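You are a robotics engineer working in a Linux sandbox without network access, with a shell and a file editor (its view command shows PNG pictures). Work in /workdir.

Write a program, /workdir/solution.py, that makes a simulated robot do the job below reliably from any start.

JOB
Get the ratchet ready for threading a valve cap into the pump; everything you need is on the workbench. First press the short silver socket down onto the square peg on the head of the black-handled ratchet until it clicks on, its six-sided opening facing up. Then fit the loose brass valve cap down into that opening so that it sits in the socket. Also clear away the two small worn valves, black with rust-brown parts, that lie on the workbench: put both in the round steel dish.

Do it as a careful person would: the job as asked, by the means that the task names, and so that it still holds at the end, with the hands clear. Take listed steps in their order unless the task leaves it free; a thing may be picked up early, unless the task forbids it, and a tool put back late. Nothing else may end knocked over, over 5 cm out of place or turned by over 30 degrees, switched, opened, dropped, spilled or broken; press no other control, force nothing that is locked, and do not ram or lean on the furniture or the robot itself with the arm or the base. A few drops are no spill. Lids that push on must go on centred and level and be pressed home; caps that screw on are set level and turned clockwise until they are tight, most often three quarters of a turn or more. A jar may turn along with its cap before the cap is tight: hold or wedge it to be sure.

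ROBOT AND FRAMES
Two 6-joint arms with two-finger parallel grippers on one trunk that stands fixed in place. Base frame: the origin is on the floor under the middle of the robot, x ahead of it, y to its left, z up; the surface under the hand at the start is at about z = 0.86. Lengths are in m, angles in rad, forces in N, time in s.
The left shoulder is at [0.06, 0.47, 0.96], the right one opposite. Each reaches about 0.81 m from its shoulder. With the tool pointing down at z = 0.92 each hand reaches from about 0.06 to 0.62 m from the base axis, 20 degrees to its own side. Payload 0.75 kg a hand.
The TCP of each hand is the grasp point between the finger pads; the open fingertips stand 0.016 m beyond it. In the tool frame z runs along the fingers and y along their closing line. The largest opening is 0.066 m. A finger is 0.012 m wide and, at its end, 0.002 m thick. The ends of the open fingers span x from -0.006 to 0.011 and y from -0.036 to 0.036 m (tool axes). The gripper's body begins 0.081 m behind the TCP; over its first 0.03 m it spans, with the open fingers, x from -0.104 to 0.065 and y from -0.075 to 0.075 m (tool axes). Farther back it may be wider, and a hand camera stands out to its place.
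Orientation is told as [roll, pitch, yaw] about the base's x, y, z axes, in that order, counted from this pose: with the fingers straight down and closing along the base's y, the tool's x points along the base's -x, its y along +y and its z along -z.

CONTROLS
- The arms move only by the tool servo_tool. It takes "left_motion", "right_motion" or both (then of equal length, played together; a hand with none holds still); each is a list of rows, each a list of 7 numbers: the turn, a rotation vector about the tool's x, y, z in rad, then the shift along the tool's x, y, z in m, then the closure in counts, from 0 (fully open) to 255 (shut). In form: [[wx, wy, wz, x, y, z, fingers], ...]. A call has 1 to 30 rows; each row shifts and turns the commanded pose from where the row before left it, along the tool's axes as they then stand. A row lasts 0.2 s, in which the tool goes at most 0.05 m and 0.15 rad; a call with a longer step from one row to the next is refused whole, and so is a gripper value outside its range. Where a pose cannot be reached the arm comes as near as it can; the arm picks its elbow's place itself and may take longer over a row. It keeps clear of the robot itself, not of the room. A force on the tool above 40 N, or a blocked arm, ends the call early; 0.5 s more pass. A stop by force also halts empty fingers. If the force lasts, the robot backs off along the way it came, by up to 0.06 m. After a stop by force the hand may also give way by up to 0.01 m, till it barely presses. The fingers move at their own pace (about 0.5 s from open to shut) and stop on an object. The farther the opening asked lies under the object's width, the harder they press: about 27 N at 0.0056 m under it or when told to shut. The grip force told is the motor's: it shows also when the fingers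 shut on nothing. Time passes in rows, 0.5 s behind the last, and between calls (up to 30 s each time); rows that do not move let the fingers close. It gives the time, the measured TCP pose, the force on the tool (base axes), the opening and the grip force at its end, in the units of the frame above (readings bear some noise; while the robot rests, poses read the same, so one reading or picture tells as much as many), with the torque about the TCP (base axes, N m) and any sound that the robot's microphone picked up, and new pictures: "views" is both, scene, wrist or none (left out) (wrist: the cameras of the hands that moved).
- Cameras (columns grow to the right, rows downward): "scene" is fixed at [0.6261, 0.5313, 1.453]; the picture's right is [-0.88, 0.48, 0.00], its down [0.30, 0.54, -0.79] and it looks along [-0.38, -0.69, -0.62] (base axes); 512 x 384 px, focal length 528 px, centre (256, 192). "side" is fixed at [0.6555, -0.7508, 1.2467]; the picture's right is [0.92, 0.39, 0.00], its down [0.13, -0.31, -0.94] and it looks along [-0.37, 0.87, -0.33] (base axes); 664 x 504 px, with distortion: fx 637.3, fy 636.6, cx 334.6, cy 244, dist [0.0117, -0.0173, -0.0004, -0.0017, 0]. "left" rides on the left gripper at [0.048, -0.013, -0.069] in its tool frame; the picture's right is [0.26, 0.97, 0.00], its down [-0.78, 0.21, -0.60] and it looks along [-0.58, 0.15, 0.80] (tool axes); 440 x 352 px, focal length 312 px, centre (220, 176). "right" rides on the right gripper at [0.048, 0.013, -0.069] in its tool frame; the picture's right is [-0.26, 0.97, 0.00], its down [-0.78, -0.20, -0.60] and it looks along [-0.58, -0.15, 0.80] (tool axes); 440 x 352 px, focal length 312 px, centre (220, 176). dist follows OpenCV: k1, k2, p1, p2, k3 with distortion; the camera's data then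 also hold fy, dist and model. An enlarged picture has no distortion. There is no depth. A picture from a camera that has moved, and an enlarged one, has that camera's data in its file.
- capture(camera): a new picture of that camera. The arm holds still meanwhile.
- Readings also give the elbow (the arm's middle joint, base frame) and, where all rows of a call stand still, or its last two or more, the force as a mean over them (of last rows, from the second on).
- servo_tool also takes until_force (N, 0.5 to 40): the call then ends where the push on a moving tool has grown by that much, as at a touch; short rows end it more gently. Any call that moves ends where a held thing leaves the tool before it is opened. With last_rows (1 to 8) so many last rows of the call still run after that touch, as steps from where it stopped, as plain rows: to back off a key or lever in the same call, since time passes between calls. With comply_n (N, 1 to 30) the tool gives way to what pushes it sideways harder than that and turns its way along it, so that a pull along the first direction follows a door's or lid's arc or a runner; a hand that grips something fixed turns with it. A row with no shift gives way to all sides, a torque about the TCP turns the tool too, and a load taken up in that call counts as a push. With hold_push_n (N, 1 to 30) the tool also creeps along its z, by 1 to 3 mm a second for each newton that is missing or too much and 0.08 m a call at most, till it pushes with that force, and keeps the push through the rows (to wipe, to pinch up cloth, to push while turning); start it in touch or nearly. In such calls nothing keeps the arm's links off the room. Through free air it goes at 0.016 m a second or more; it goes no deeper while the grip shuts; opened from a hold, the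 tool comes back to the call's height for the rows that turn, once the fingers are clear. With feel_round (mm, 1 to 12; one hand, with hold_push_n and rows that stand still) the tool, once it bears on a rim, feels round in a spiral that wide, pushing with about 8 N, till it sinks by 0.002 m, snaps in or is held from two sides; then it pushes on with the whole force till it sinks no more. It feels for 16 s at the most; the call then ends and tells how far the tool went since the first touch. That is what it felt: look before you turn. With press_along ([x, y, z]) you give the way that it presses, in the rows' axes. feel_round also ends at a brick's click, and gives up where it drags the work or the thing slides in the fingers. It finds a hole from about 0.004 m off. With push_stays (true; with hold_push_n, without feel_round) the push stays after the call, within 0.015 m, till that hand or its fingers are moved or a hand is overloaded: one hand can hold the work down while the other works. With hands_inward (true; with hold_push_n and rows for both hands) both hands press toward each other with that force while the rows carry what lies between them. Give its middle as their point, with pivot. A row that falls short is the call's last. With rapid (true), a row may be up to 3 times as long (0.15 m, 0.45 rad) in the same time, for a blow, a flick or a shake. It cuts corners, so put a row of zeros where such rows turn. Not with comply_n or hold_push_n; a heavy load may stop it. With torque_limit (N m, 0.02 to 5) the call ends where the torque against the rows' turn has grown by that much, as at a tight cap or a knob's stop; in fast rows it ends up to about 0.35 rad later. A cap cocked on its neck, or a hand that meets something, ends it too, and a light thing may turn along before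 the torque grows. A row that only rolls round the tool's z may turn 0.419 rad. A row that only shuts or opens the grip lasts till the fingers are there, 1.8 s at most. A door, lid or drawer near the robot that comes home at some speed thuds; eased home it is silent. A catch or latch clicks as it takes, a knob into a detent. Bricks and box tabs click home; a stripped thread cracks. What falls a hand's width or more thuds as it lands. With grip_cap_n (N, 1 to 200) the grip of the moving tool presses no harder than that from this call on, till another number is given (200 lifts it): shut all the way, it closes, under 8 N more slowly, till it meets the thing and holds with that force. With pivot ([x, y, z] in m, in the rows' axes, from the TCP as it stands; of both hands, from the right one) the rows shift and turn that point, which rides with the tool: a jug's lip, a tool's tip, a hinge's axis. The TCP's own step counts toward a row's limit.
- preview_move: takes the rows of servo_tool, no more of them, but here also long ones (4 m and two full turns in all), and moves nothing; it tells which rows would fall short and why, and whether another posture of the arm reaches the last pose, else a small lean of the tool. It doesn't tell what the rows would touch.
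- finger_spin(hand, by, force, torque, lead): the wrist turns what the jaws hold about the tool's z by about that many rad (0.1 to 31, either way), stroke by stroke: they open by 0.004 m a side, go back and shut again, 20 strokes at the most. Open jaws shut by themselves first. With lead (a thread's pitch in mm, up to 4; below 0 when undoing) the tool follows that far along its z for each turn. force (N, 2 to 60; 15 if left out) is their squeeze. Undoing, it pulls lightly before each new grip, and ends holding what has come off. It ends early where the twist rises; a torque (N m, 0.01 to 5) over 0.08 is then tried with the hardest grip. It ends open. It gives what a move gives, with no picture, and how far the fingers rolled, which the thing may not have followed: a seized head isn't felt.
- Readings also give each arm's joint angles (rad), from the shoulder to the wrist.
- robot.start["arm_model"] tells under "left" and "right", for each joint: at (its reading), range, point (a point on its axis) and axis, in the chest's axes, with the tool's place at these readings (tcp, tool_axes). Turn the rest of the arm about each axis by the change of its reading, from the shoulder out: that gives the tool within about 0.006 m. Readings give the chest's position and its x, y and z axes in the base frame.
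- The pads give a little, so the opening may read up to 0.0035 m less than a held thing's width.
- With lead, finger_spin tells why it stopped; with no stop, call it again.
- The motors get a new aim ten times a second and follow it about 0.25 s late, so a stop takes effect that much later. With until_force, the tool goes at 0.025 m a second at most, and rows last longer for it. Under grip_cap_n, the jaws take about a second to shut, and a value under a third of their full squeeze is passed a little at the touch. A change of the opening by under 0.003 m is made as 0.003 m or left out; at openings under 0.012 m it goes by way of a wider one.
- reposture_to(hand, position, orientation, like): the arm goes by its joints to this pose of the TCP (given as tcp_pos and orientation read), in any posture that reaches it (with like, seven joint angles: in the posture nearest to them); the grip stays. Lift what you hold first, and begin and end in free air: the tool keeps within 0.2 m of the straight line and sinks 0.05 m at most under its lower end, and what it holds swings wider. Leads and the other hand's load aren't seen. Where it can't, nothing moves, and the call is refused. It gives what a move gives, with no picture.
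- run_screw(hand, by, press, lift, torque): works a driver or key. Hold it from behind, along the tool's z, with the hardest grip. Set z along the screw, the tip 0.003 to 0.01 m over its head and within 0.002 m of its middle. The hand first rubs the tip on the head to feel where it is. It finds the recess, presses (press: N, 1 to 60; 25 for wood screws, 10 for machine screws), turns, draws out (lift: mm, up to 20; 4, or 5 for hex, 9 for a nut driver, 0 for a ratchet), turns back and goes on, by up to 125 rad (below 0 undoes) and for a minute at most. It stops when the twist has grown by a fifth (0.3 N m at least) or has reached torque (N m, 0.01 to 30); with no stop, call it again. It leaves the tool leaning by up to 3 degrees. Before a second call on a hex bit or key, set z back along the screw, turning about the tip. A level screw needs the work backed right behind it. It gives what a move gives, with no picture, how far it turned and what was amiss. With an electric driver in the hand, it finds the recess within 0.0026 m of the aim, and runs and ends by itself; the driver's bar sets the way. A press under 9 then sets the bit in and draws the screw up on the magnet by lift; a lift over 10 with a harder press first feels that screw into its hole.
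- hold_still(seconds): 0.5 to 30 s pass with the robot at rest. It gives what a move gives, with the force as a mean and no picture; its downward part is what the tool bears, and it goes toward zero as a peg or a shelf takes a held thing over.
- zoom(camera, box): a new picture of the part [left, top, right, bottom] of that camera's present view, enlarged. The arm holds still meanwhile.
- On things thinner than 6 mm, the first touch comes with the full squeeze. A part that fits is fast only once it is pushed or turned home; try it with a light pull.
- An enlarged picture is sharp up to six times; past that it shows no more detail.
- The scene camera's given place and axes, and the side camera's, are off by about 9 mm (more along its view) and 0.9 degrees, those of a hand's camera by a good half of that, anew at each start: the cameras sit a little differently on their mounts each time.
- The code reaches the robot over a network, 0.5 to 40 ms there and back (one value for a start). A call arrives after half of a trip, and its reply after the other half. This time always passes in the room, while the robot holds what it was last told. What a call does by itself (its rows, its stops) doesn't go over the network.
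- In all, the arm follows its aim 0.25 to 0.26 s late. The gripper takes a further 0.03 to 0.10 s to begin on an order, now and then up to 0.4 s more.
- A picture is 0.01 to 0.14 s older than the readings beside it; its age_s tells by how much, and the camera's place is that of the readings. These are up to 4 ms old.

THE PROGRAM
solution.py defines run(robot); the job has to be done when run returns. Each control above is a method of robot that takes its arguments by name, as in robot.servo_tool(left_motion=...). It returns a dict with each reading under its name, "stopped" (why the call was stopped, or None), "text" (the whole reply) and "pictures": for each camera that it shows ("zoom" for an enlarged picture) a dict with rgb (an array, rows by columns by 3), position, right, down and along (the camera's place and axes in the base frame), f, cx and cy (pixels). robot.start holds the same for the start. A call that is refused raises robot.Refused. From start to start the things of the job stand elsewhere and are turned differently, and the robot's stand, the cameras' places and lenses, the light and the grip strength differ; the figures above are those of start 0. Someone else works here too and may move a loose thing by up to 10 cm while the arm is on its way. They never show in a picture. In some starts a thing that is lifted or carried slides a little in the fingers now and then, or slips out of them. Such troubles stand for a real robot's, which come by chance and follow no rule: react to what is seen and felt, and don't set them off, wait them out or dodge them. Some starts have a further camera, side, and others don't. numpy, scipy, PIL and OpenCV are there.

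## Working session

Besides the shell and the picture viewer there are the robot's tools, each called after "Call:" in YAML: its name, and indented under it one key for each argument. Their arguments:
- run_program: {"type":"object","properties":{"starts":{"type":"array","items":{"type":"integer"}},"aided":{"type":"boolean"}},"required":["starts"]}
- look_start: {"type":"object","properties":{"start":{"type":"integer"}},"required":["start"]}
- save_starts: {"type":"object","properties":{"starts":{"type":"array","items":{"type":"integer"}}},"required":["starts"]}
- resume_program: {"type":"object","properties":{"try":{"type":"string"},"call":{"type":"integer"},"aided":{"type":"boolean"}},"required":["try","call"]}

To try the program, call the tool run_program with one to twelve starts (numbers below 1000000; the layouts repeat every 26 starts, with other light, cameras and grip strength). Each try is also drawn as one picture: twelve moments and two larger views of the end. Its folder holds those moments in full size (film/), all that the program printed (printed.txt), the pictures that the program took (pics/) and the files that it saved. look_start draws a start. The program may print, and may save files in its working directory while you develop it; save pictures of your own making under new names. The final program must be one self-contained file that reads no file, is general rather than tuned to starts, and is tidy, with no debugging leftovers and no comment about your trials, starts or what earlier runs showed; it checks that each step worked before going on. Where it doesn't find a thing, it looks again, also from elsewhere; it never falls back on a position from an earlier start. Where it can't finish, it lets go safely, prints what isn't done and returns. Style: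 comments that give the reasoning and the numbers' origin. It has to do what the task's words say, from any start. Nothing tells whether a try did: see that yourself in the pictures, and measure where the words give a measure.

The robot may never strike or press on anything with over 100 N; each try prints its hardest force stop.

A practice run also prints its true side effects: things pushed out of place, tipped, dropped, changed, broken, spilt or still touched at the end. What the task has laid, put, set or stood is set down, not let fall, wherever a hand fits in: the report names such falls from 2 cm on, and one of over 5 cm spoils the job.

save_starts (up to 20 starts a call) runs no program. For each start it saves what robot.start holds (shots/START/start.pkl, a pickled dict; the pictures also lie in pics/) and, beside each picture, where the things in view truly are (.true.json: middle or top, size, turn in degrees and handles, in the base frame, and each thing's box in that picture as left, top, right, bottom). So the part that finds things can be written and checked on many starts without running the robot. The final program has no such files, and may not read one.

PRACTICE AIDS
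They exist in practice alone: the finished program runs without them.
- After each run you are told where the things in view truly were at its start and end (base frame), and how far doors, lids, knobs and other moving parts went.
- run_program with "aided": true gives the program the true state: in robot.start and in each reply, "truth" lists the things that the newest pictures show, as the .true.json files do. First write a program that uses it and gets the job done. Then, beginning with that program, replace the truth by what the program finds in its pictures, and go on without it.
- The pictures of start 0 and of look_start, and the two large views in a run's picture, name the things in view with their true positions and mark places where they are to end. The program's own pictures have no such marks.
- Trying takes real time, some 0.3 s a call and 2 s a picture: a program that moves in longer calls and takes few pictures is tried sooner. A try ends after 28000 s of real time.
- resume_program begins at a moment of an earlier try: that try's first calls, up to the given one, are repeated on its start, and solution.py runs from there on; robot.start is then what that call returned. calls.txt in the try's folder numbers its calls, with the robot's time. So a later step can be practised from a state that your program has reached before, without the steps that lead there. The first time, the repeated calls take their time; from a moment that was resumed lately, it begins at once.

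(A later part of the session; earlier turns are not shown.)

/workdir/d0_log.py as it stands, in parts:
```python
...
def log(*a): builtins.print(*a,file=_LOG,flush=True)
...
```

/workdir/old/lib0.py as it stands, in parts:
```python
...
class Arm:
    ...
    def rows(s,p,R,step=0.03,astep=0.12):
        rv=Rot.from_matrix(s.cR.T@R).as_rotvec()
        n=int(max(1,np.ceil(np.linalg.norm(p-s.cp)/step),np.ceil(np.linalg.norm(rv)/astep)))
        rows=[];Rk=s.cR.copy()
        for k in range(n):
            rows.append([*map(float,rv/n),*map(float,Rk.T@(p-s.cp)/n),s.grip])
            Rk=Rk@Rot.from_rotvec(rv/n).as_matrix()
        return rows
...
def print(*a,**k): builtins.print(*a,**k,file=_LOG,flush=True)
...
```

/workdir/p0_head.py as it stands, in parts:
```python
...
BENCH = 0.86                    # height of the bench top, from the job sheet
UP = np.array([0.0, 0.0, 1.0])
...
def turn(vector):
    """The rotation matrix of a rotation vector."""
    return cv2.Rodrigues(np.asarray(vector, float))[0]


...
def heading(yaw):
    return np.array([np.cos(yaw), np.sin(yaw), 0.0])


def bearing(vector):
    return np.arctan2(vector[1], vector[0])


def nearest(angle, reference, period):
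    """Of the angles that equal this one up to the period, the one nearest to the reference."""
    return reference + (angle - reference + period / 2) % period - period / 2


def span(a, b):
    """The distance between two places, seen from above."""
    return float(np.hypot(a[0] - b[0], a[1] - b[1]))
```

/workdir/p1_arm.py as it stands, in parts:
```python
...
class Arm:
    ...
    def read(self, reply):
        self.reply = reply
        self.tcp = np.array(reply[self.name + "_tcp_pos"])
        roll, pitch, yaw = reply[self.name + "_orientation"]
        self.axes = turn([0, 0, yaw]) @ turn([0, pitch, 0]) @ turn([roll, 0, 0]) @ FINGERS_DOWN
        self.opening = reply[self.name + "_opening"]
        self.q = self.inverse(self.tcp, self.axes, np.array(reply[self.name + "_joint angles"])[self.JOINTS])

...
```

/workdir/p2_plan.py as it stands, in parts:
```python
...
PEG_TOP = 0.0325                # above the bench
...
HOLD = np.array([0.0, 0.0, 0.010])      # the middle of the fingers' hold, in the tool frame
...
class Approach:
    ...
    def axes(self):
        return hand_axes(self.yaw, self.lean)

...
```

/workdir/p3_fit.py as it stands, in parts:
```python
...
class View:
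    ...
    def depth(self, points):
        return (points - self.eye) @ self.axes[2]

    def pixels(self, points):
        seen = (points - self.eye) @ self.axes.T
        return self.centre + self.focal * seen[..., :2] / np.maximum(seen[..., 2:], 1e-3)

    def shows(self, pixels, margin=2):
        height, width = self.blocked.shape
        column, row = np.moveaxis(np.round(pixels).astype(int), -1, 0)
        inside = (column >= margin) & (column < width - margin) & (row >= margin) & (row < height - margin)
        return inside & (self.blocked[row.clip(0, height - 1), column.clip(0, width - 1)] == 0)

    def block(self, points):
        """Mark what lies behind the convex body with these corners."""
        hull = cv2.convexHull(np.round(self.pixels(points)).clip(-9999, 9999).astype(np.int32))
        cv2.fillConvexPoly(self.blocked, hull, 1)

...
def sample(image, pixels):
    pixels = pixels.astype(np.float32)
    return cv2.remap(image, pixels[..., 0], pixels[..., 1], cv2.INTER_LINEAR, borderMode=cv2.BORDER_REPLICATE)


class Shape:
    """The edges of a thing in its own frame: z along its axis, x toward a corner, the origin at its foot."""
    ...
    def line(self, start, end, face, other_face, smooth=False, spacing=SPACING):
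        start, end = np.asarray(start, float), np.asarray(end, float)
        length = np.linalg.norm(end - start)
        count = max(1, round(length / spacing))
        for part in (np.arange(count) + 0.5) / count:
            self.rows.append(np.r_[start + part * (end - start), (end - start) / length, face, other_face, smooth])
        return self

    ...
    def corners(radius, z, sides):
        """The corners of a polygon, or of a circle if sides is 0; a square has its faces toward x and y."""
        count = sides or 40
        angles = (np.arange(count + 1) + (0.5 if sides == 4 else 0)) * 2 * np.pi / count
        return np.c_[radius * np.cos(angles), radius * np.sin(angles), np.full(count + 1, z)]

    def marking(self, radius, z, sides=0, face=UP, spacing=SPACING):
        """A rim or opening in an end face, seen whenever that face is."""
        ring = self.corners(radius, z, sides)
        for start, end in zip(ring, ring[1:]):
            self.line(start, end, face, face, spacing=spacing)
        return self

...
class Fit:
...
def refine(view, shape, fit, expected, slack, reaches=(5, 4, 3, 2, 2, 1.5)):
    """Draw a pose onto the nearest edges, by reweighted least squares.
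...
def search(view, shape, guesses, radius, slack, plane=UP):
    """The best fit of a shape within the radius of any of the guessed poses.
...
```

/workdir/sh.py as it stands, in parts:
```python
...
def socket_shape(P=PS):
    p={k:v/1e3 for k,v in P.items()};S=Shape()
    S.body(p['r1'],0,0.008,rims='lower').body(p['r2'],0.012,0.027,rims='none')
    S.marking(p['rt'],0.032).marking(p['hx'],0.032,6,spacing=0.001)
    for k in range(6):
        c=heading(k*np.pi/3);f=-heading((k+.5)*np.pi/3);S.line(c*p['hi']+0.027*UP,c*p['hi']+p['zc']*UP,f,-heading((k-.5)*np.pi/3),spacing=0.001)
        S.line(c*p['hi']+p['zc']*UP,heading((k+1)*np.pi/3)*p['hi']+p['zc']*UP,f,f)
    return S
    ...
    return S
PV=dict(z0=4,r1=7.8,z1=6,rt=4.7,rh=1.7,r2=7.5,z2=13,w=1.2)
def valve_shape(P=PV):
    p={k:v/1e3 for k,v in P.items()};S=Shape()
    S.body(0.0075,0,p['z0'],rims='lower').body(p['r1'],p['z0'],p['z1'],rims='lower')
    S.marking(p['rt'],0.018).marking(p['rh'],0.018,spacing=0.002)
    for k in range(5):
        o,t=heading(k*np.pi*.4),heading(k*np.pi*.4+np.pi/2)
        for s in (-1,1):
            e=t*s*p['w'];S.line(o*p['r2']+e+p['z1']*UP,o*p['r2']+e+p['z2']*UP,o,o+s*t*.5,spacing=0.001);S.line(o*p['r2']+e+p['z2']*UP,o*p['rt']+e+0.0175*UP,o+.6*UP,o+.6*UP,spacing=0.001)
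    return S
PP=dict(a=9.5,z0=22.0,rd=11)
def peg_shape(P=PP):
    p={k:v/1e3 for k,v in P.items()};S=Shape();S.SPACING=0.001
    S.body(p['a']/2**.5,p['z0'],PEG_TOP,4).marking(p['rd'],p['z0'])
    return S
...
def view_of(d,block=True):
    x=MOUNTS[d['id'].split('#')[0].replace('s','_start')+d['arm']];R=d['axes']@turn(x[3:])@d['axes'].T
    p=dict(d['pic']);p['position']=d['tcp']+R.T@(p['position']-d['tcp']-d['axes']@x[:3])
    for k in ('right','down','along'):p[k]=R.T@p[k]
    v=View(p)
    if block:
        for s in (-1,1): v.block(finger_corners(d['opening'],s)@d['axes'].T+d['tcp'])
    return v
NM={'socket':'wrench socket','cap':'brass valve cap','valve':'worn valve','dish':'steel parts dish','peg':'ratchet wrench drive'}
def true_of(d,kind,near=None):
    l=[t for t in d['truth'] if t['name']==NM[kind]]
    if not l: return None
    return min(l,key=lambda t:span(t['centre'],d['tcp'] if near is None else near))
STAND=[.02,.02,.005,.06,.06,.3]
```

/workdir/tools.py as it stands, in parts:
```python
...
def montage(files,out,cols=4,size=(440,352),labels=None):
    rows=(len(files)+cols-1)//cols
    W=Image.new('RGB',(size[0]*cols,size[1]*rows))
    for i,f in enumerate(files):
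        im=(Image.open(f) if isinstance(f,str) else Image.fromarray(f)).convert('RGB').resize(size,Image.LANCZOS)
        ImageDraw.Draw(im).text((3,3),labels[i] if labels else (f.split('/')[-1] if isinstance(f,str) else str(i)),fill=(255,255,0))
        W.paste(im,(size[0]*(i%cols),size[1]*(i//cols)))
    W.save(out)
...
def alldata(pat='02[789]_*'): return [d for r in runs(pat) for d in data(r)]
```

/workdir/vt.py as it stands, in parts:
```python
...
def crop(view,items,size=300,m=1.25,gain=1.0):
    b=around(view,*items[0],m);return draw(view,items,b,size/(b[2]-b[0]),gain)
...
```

View /workdir/m.png

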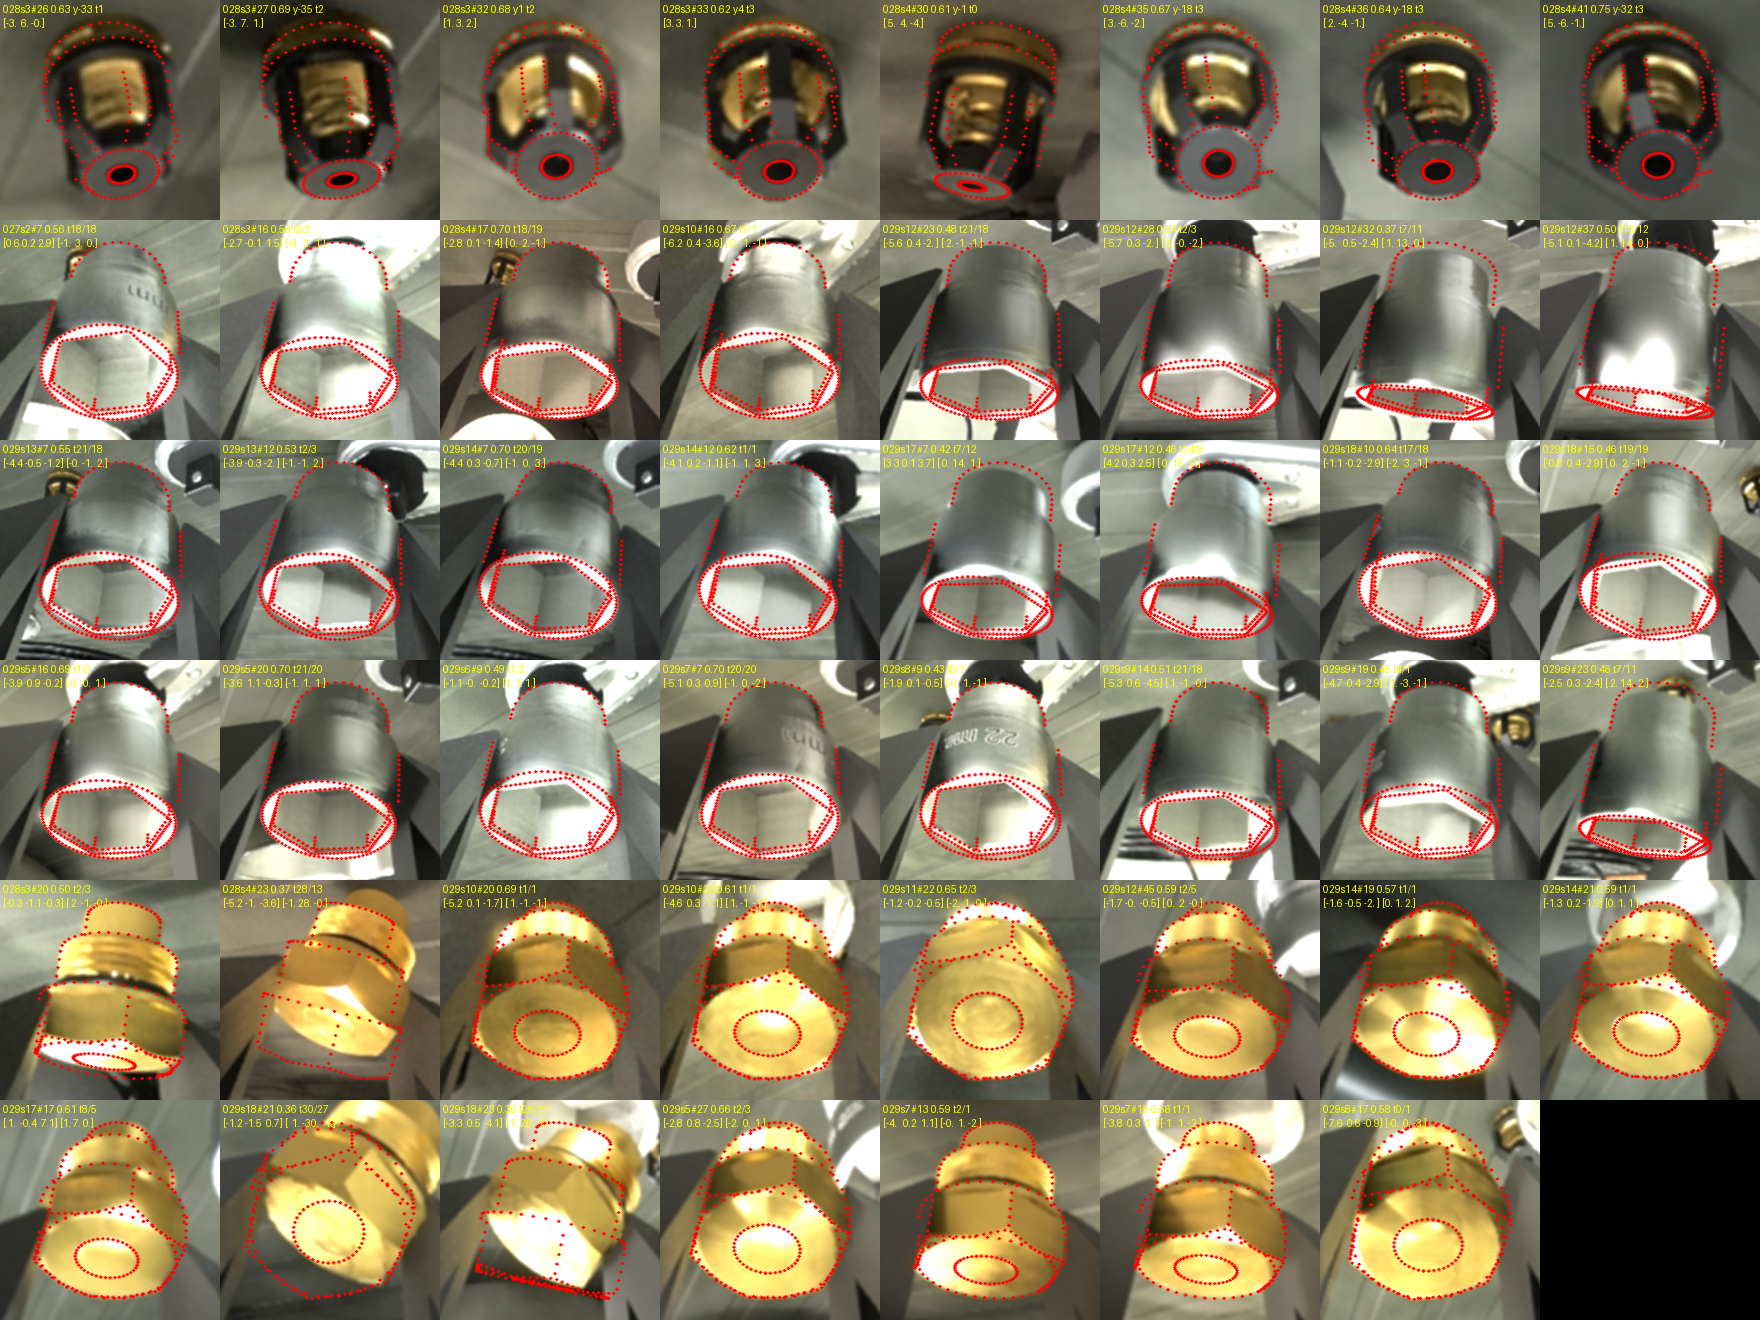

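```bash
cd /workdir && python - <<'E'
s=open('sh.py').read()
s=s.replace("for k in range(5):\n        o,t=heading(k*np.pi*.4),heading(k*np.pi*.4+np.pi/2)","for k in range(4):\n        o,t=heading(k*np.pi/2),heading((k+1)*np.pi/2)")
s=s.replace("PV=dict(z0=4,r1=7.8,z1=6,rt=4.7,rh=1.7,r2=7.5,z2=13,w=1.2)","PV={'z0': 3.2, 'r1': 8.1, 'z1': 7.5, 'rt': 4.8, 'rh': 1.7, 'r2': 7.7, 'z2': 14.5, 'w': 1.35}")
open('sh.py','w').write(s)
E
cat > t_p.py <<'E'
import sys,time
exec(open('vt.py').read());exec(open('sh.py').read())
D=alldata();S=peg_shape();SS=socket_shape()
ims=[];lab=[];t0=time.time();E=[]
for i,d in enumerate(D):
    if d['tag']=='held_socket': A0=d['axes']
    if d['tag']!='look_peg': continue
    t=true_of(d,'peg');ts=true_of(d,'socket')
    if t is None or ts is None or ts['centre'][2]<0.89: continue
    v=view_of(d);A=d['axes'];hold=d['tcp']+A@HOLD;G=.02
    B=A@A0.T@turn([0,0,bearing(A0[:,1])-np.pi/2])
    fs=search(v,SS,[Fit(turn(A[:,1]*p)@B,hold-G*(turn(A[:,1]*p)@B)[:,2]) for p in np.radians([-30,-15,0,15,30])],0.008,[.004,.004,.004,.15,.15,.15],v.axes[2])
    foot=np.r_[t['centre'][:2],BENCH];w=[u for u in d['truth'] if u['name']=='ratchet wrench'];yaw=np.radians(5.5+t['now']+(w[0]['yaw']+90 if w else 0))
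    out=[]
    for e in (d,D[i+1]):
        v=view_of(e);v.block(np.vstack([Shape.corners(.015,z,0) for z in (0.005,0.032)])@fs.axes.T+fs.foot)
        if e is d: f=search(v,S,[Fit(turn([0,0,y]),foot+z*UP) for y in np.radians(np.arange(0,90,15)) for z in (-.008,0,.008)],0.02,STAND)
        else: f=refine(v,S,f,f,[.003,.003,.005,.06,.06,.1],(10,8,6,4,3,2))
        err=(f.foot-(fs.foot+.016*fs.axes[:,2]))-(foot-ts['centre']);ye=np.degrees(nearest(bearing(f.axes[:,0])-yaw,0,np.pi/2));out+=[*(err*1e3),ye,f.score]
        ims.append(crop(v,[(S,f)],220,gain=1.3));lab.append('%s %.2f y%.0f t%.0f\n%s'%(d['id'],f.score,ye,np.degrees(np.arccos(f.axes[2,2])),(err*1e3).round(1)))
    E.append(out)
E=np.array(E);print(np.median(E,0));print(np.median(abs(E-np.median(E,0)),0)*1.5);print(len(E))
k=[j for i in range(0,len(E),2) for j in (2*i,2*i+1)]
montage([ims[j] for j in k][:40],'m.png',8,(220,220),[lab[j] for j in k])
E
python t_p.py
```

```text
[ 1.43 -0.62 -1.12 -1.98  0.54  0.1  -0.68 -1.37 -2.24  0.41]
[6.42 4.11 5.05 9.04 0.05 5.9  4.36 4.91 8.06 0.07]
38
```

View /workdir/m.png

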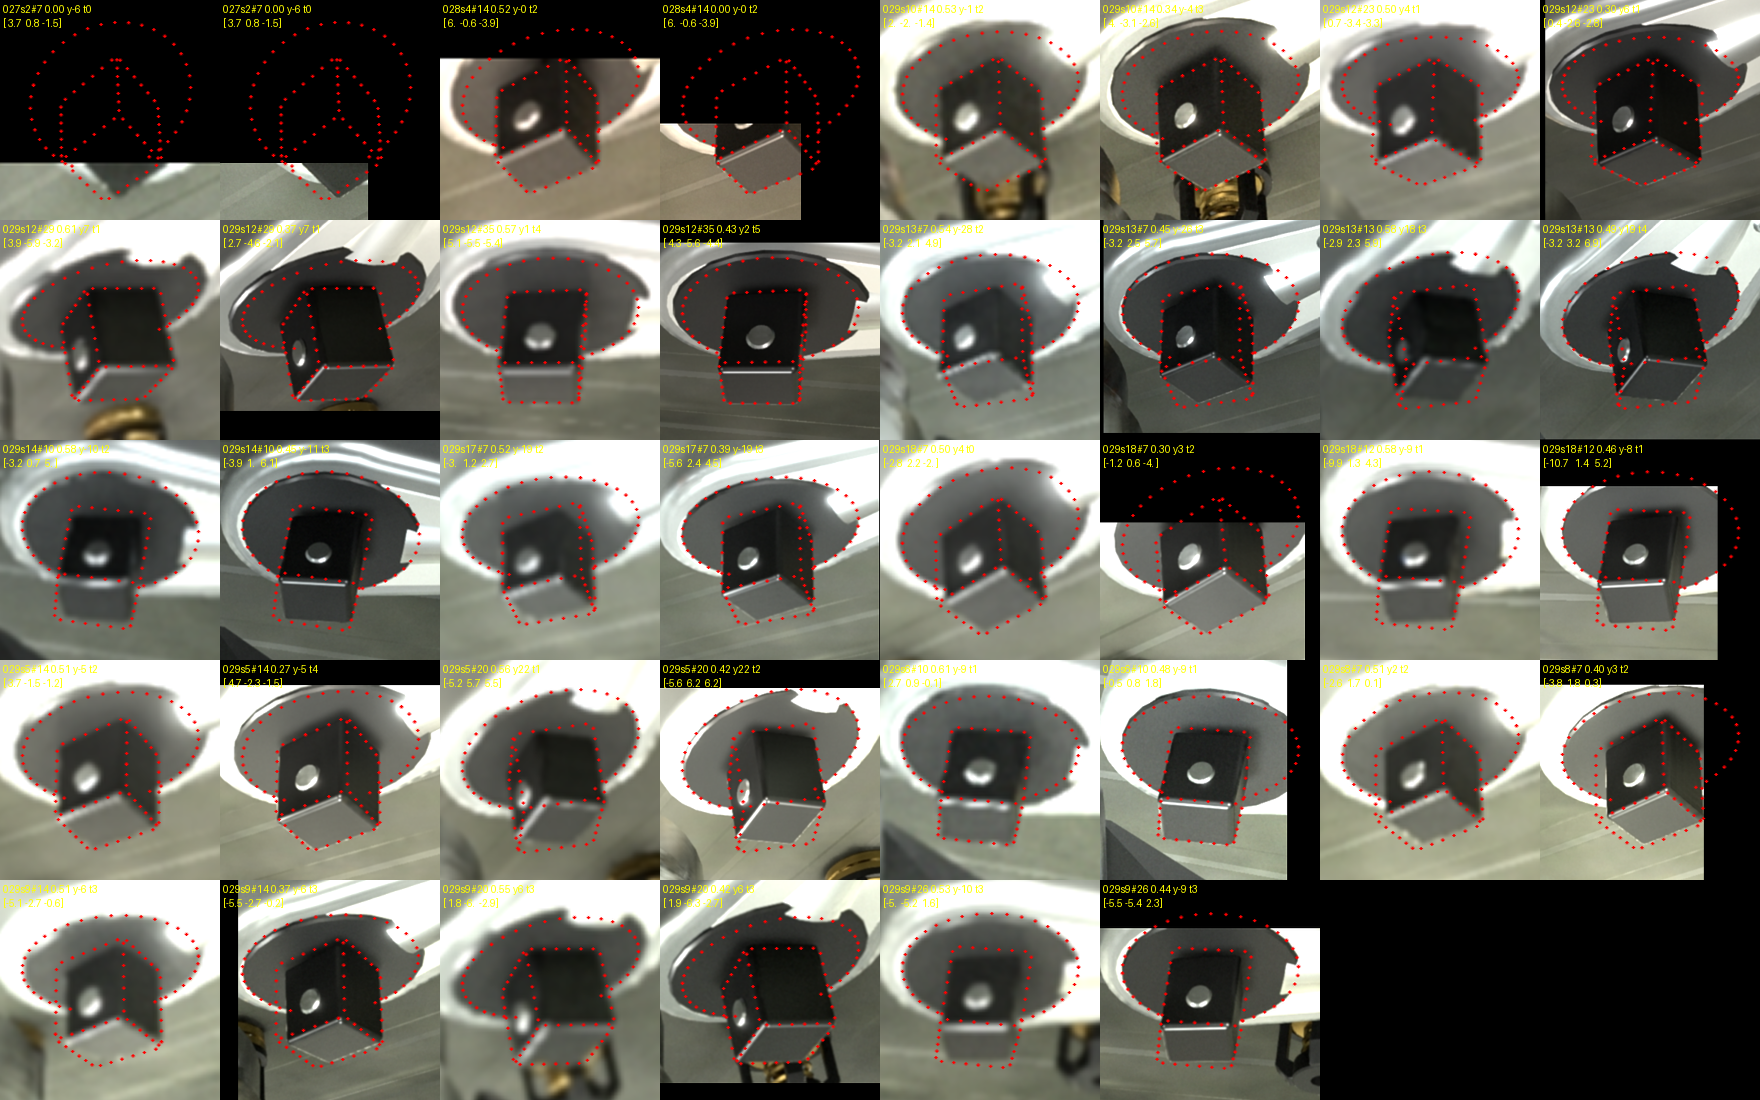

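```bash
cd /workdir && cat > t_p2.py <<'E'
import sys,time
exec(open('vt.py').read());exec(open('sh.py').read())
D=alldata();SS=socket_shape()
def peg_shape(P):
    p={k:v/1e3 for k,v in P.items()};S=Shape()
    c=[Shape.corners(p['a']/2**.5,z,4) for z in (p['z0'],PEG_TOP)]
    for k in range(4):
        f,g=heading((k+1)*np.pi/2),heading(k*np.pi/2)
        S.line(c[0][k],c[1][k],f,g,spacing=.001).line(c[1][k],c[1][k+1],f,UP,spacing=.0007).line(c[0][k],c[0][k+1],f,f,spacing=.002)
    S.cores.append((p['a']*.55,p['z0']+.0002,PEG_TOP-.0002)) if 0 else None
    return S.marking(p['rd'],p['z0'])
P=dict(a=9.5,z0=22.0,rd=12.3);S=peg_shape(P);L=[]
for i,d in enumerate(D):
    if d['tag']=='held_socket': A0=d['axes']
    if d['tag']!='look_peg': continue
    t=true_of(d,'peg');ts=true_of(d,'socket')
    if t is None or ts is None or ts['centre'][2]<0.89: continue
    v=view_of(d);A=d['axes'];hold=d['tcp']+A@HOLD;G=.02
    B=A@A0.T@turn([0,0,bearing(A0[:,1])-np.pi/2])
    fs=search(v,SS,[Fit(turn(A[:,1]*p)@B,hold-G*(turn(A[:,1]*p)@B)[:,2]) for p in np.radians([-30,-15,0,15,30])],0.008,[.004,.004,.004,.15,.15,.15],v.axes[2])
    foot=np.r_[t['centre'][:2],BENCH];w=[u for u in d['truth'] if u['name']=='ratchet wrench'];yaw=np.radians(5.5+t['now']+(w[0]['yaw']+90 if w else 0))
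    vs=[]
    for e in (d,D[i+1]):
        v=view_of(e);v.block(np.vstack([Shape.corners(.015,z,0) for z in (0.005,0.032)])@fs.axes.T+fs.foot);vs.append(v)
    f=search(vs[0],S,[Fit(turn([0,0,y]),foot+z*UP) for y in np.radians(np.arange(0,90,15)) for z in (-.008,0,.008)],0.02,STAND)
    e=Fit(turn([0,0,bearing(f.axes[:,0])]),foot)
    g=refine(vs[1],S,f,e,[.02,.02,.01,.06,.06,.3],(10,8,6,4,3,2))
    if f.score>0 and g.score>0: L.append([d,vs,g,e,yaw,fs,ts])
SL=[.02,.02,.01,.06,.06,.3]
def ev(P,keep=False):
    S=peg_shape(P);fs=[refine(l[1][1],S,l[2],l[3],SL,(5,4,3,2)) for l in L]
    if keep:
        for l,f in zip(L,fs): l[2]=f
    return np.mean([f.score for f in fs])
for step in (0.4,0.2,0.2,0.1):
    best=ev(P,True);best=ev(P)
    for k in ('rd','z0'):
        for s in (1,-1):
            while True:
                Q=dict(P);Q[k]=round(P[k]+s*step,2);e=ev(Q)
                if e>best+0.0005: best,P=e,Q
                else:break
    print(step,round(best,3),P,flush=True)
S=peg_shape(P);ims=[];lab=[];E=[]
for d,vs,g,e,yaw,fs,ts in L:
    out=[]
    f=search(vs[0],S,[Fit(turn([0,0,y]),e.foot+z*UP) for y in np.radians(np.arange(0,90,15)) for z in (-.008,0,.008)],0.02,STAND)
    for v in vs:
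        if v is vs[1]: f=refine(v,S,f,Fit(turn([0,0,bearing(f.axes[:,0])]),f.foot),SL,(10,8,6,4,3,2))
        err=(f.foot+.03*f.axes[:,2]-.03*UP-(fs.foot+.016*fs.axes[:,2]))-(e.foot-ts['centre']);ye=np.degrees(nearest(bearing(f.axes[:,0])-yaw,0,np.pi/2));out+=[*(err*1e3),ye,f.score]
        ims.append(crop(v,[(S,f)],220,gain=1.3));lab.append('%s %.2f y%.0f t%.0f\n%s'%(d['id'],f.score,ye,np.degrees(np.arccos(f.axes[2,2])),(err*1e3).round(1)))
    E.append(out)
E=np.array(E);print(np.median(E,0));print(np.median(abs(E-np.median(E,0)),0)*1.5);print(len(E))
k=[j for i in range(0,len(E),2) for j in (2*i,2*i+1)]
montage([ims[j] for j in k][:32],'m.png',8,(220,220),[lab[j] for j in k])
E
python t_p2.py
```

```text
0.4 0.531 {'a': 9.5, 'z0': 21.6, 'rd': 12.3}
0.2 0.553 {'a': 9.5, 'z0': 21.4, 'rd': 12.5}
0.2 0.558 {'a': 9.5, 'z0': 21.4, 'rd': 12.5}
0.1 0.568 {'a': 9.5, 'z0': 21.3, 'rd': 12.6}
[ 5.3  -3.28 -4.76  0.7   0.69  4.65 -2.84 -3.65  0.63  0.58]
[1.84 3.81 1.6  2.46 0.04 1.89 3.75 1.26 2.3  0.03]
37
```

View /workdir/m.png

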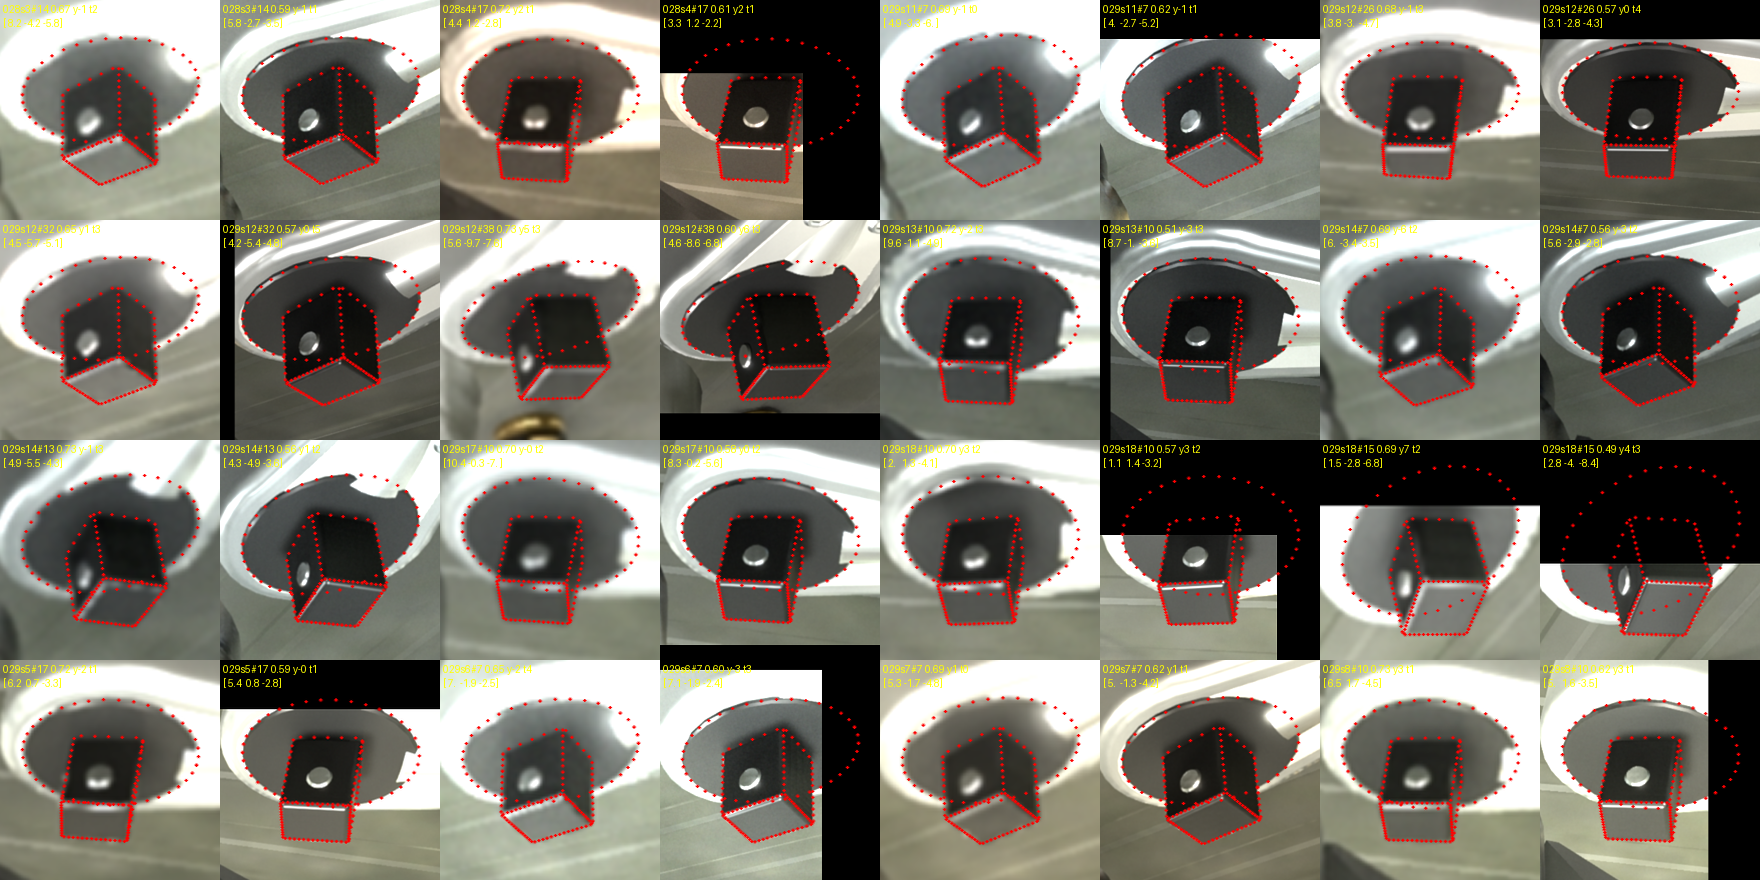

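```bash
cd /workdir && python - <<'E'
s=open('sh.py').read()
a=s.index('PP=dict');b=s.index('MOUNTS=')
s=s[:a]+'''PP=dict(a=8.95,z0=22.0,rd=11.85)
def peg_shape(P=PP):
    p={k:v/1e3 for k,v in P.items()};S=Shape()
    c=[Shape.corners(p['a']/2**.5,z,4) for z in (p['z0'],PEG_TOP)]
    for k in range(4):
        f,g=heading((k+1)*np.pi/2),heading(k*np.pi/2)
        S.line(c[0][k],c[1][k],f,g,spacing=.001).line(c[1][k],c[1][k+1],f,UP,spacing=.0007).line(c[0][k],c[0][k+1],f,f,spacing=.002)
    return S.marking(p['rd'],p['z0'])
'''+s[b:]
open('sh.py','w').write(s)
E
cat > t_e.py <<'E'
exec(open('vt.py').read());exec(open('sh.py').read())
D=alldata();S=socket_shape();rows=[];lab=[];OUT=[]
for d in D:
    if d['tag'] not in ('hover_socket','around_socket','held_socket'): continue
    t=true_of(d,'socket')
    if t is None or span(t['centre'],d['tcp'])>0.04 or t['tilt']>3: continue
    v=view_of(d);foot=np.array(t['centre'])-.016*UP
    f=search(v,S,[Fit(turn([0,0,np.radians(t['yaw'])]),foot+z*UP) for z in (-.008,0,.008)],0.02,STAND)
    az=np.radians(np.arange(360)*1.0);z=np.arange(11,31,.25)/1e3
    out=np.c_[np.cos(az),np.sin(az),0*az]@f.axes.T;X=f.foot+.015*out[None]+z[:,None,None]*f.axes[:,2]
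    s=v.eye-X;face=(s*out).sum(-1)/np.linalg.norm(s,axis=-1);px=v.pixels(X)
    im=sample(d['pic']['rgb'],px)*((face>0.15)&v.shows(px))[...,None]
    OUT.append((d['id'],d['tag'],v,f))
    if d['tag']!='held_socket':rows.append(np.clip(im[::-1,:]*1.5,0,255).astype(np.uint8));lab.append(d['id'])
montage(rows[:32],'m.png',4,(440,98),lab)
pickle.dump([(a,b,f.axes,f.foot) for a,b,v,f in OUT],open('sockfits.pkl','wb'))
E
python t_e.py
```

```text
(no output)
```

View /workdir/m.png

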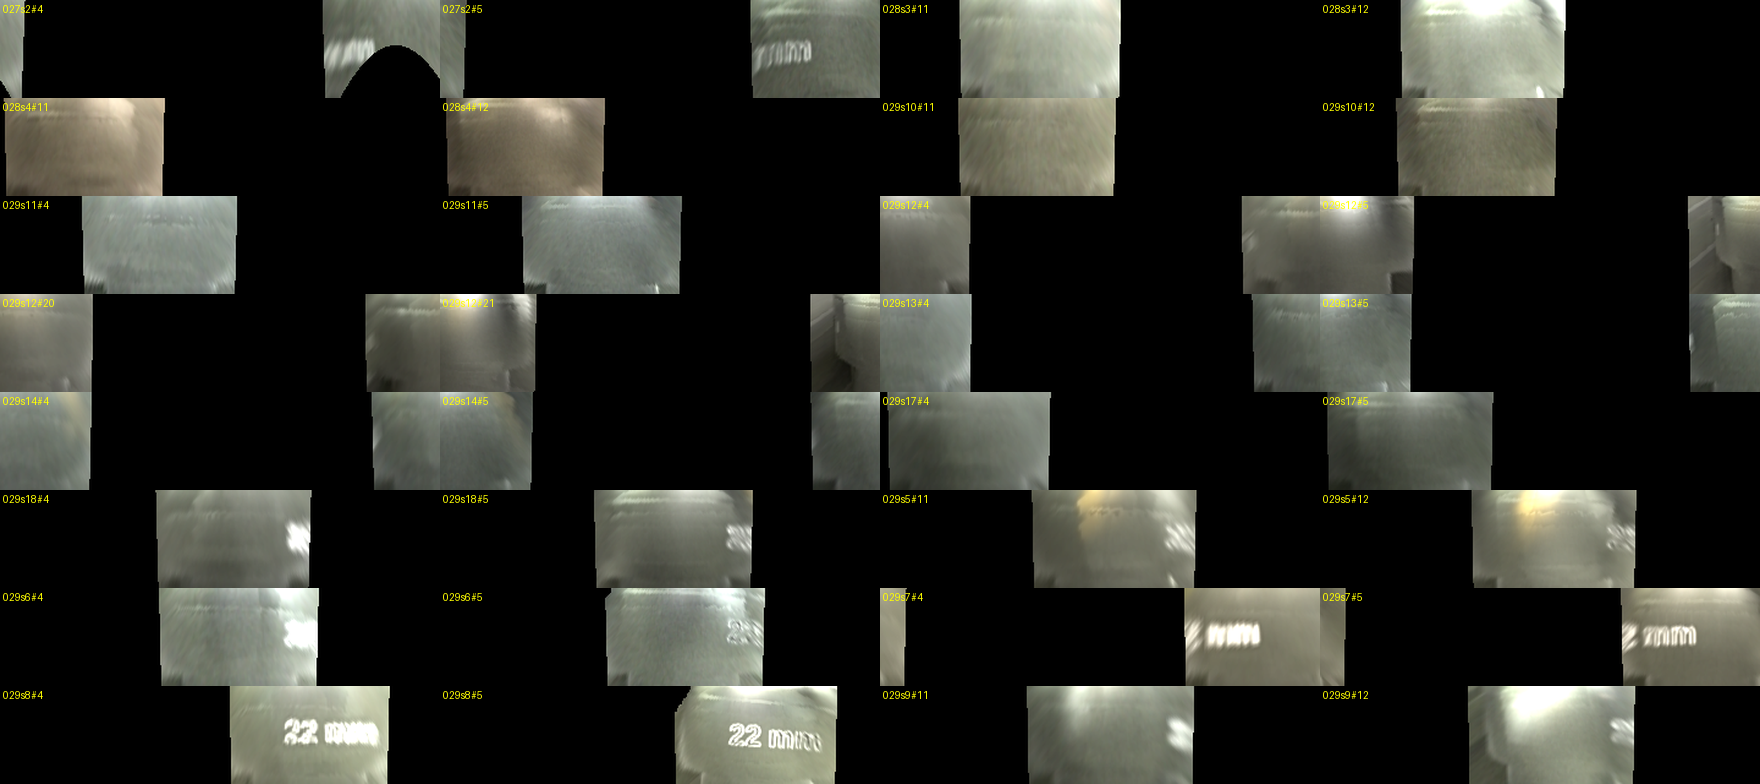

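```bash
cd /workdir && cat > sp.py <<'E'
AREA = np.array([[0.245, -0.44], [0.585, 0.44]])
CELL = 0.002

class Chart:
    LEVEL = BENCH + 0.018
    def __init__(self, view):
        self.view = view
        xs, ys = (np.arange(low - 0.03, high + 0.03, CELL) for low, high in AREA.T)
        self.places = np.stack([*np.meshgrid(xs, ys, indexing="ij"), np.full((len(xs), len(ys)), self.LEVEL)], -1)
        pixels = view.pixels(self.places)
        self.known = (view.shows(pixels) & (view.depth(self.places) > 0.02)).astype(np.float32)
        self.inside = np.all((self.places[..., :2] > AREA[0]) & (self.places[..., :2] < AREA[1]), -1) & (self.known > 0)
        level = np.log(sample(view.rgb, pixels) + 10)
        red, green, blue = np.moveaxis(level - np.median(level[self.inside], axis=0), -1, 0)
        self.raw=np.dstack([red,green,blue])
        self.brass = ((red - blue - 0.15) / 0.25).clip(0, 1) * ((green - blue - 0.8 * (red - green)) / 0.05).clip(0, 1)
        self.bright = ((blue - 0.35) / 0.35).clip(0, 1) * (1 - self.brass)
        self.dark = ((-0.2 - blue) / 0.3).clip(0, 1)

    def mean(self, feature, outer, inner=0.0):
        cells = np.arange(-int(outer / CELL), int(outer / CELL) + 1) * CELL
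        radius = np.hypot(*np.meshgrid(cells, cells))
        ring = ((radius <= outer) & (radius >= inner)).astype(np.float32)
        total, seen = (cv2.filter2D(image, -1, ring / ring.sum(), borderType=cv2.BORDER_CONSTANT) for image in (feature * self.known, self.known))
        return total / np.maximum(seen, 0.7)

    def peaks(self, score, apart, least):
        score, found = score * self.inside, []
        while score.max() > least and len(found) < 6:
            cell = np.unravel_index(score.argmax(), score.shape)
            found.append((self.places[cell], float(score[cell])))
            score = score * (np.linalg.norm(self.places - self.places[cell], axis=-1) > apart)
        return found
    def below(self, place, height):
        ray = place - self.view.eye
        return np.r_[(self.view.eye + ray * (BENCH + height - self.view.eye[2]) / ray[2])[:2], BENCH]
E
cat > t_sv.py <<'E'
exec(open('vt.py').read());exec(open('sh.py').read());exec(open('sp.py').read())
D=[d for d in alldata() if d['tag']=='survey']
ims=[]
for i in (2,3,26,27,50,51,78,79,102,103,130,131):
    d=D[i];c=Chart(view_of(d));im=(np.dstack([np.maximum(c.brass,c.bright),np.maximum(c.brass*.6,c.bright),np.maximum(c.bright,c.dark*.6)])*225+30)*c.known[...,None]
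    im=im.astype(np.uint8).copy()
    for t in d['truth']:
        if t['name'] in NM.values():
            ray=np.array(t['centre'])-c.view.eye;p=c.view.eye+ray*(c.LEVEL-c.view.eye[2])/ray[2]
            cv2.circle(im,tuple(((p-c.places[0,0])[1::-1]/CELL).round().astype(int).tolist()),1,(255,0,0),-1)
    ims.append(im[::-1,::-1])
montage(ims,'m.png',3,(587,250))
E
python t_sv.py
```

```text
(no output)
```

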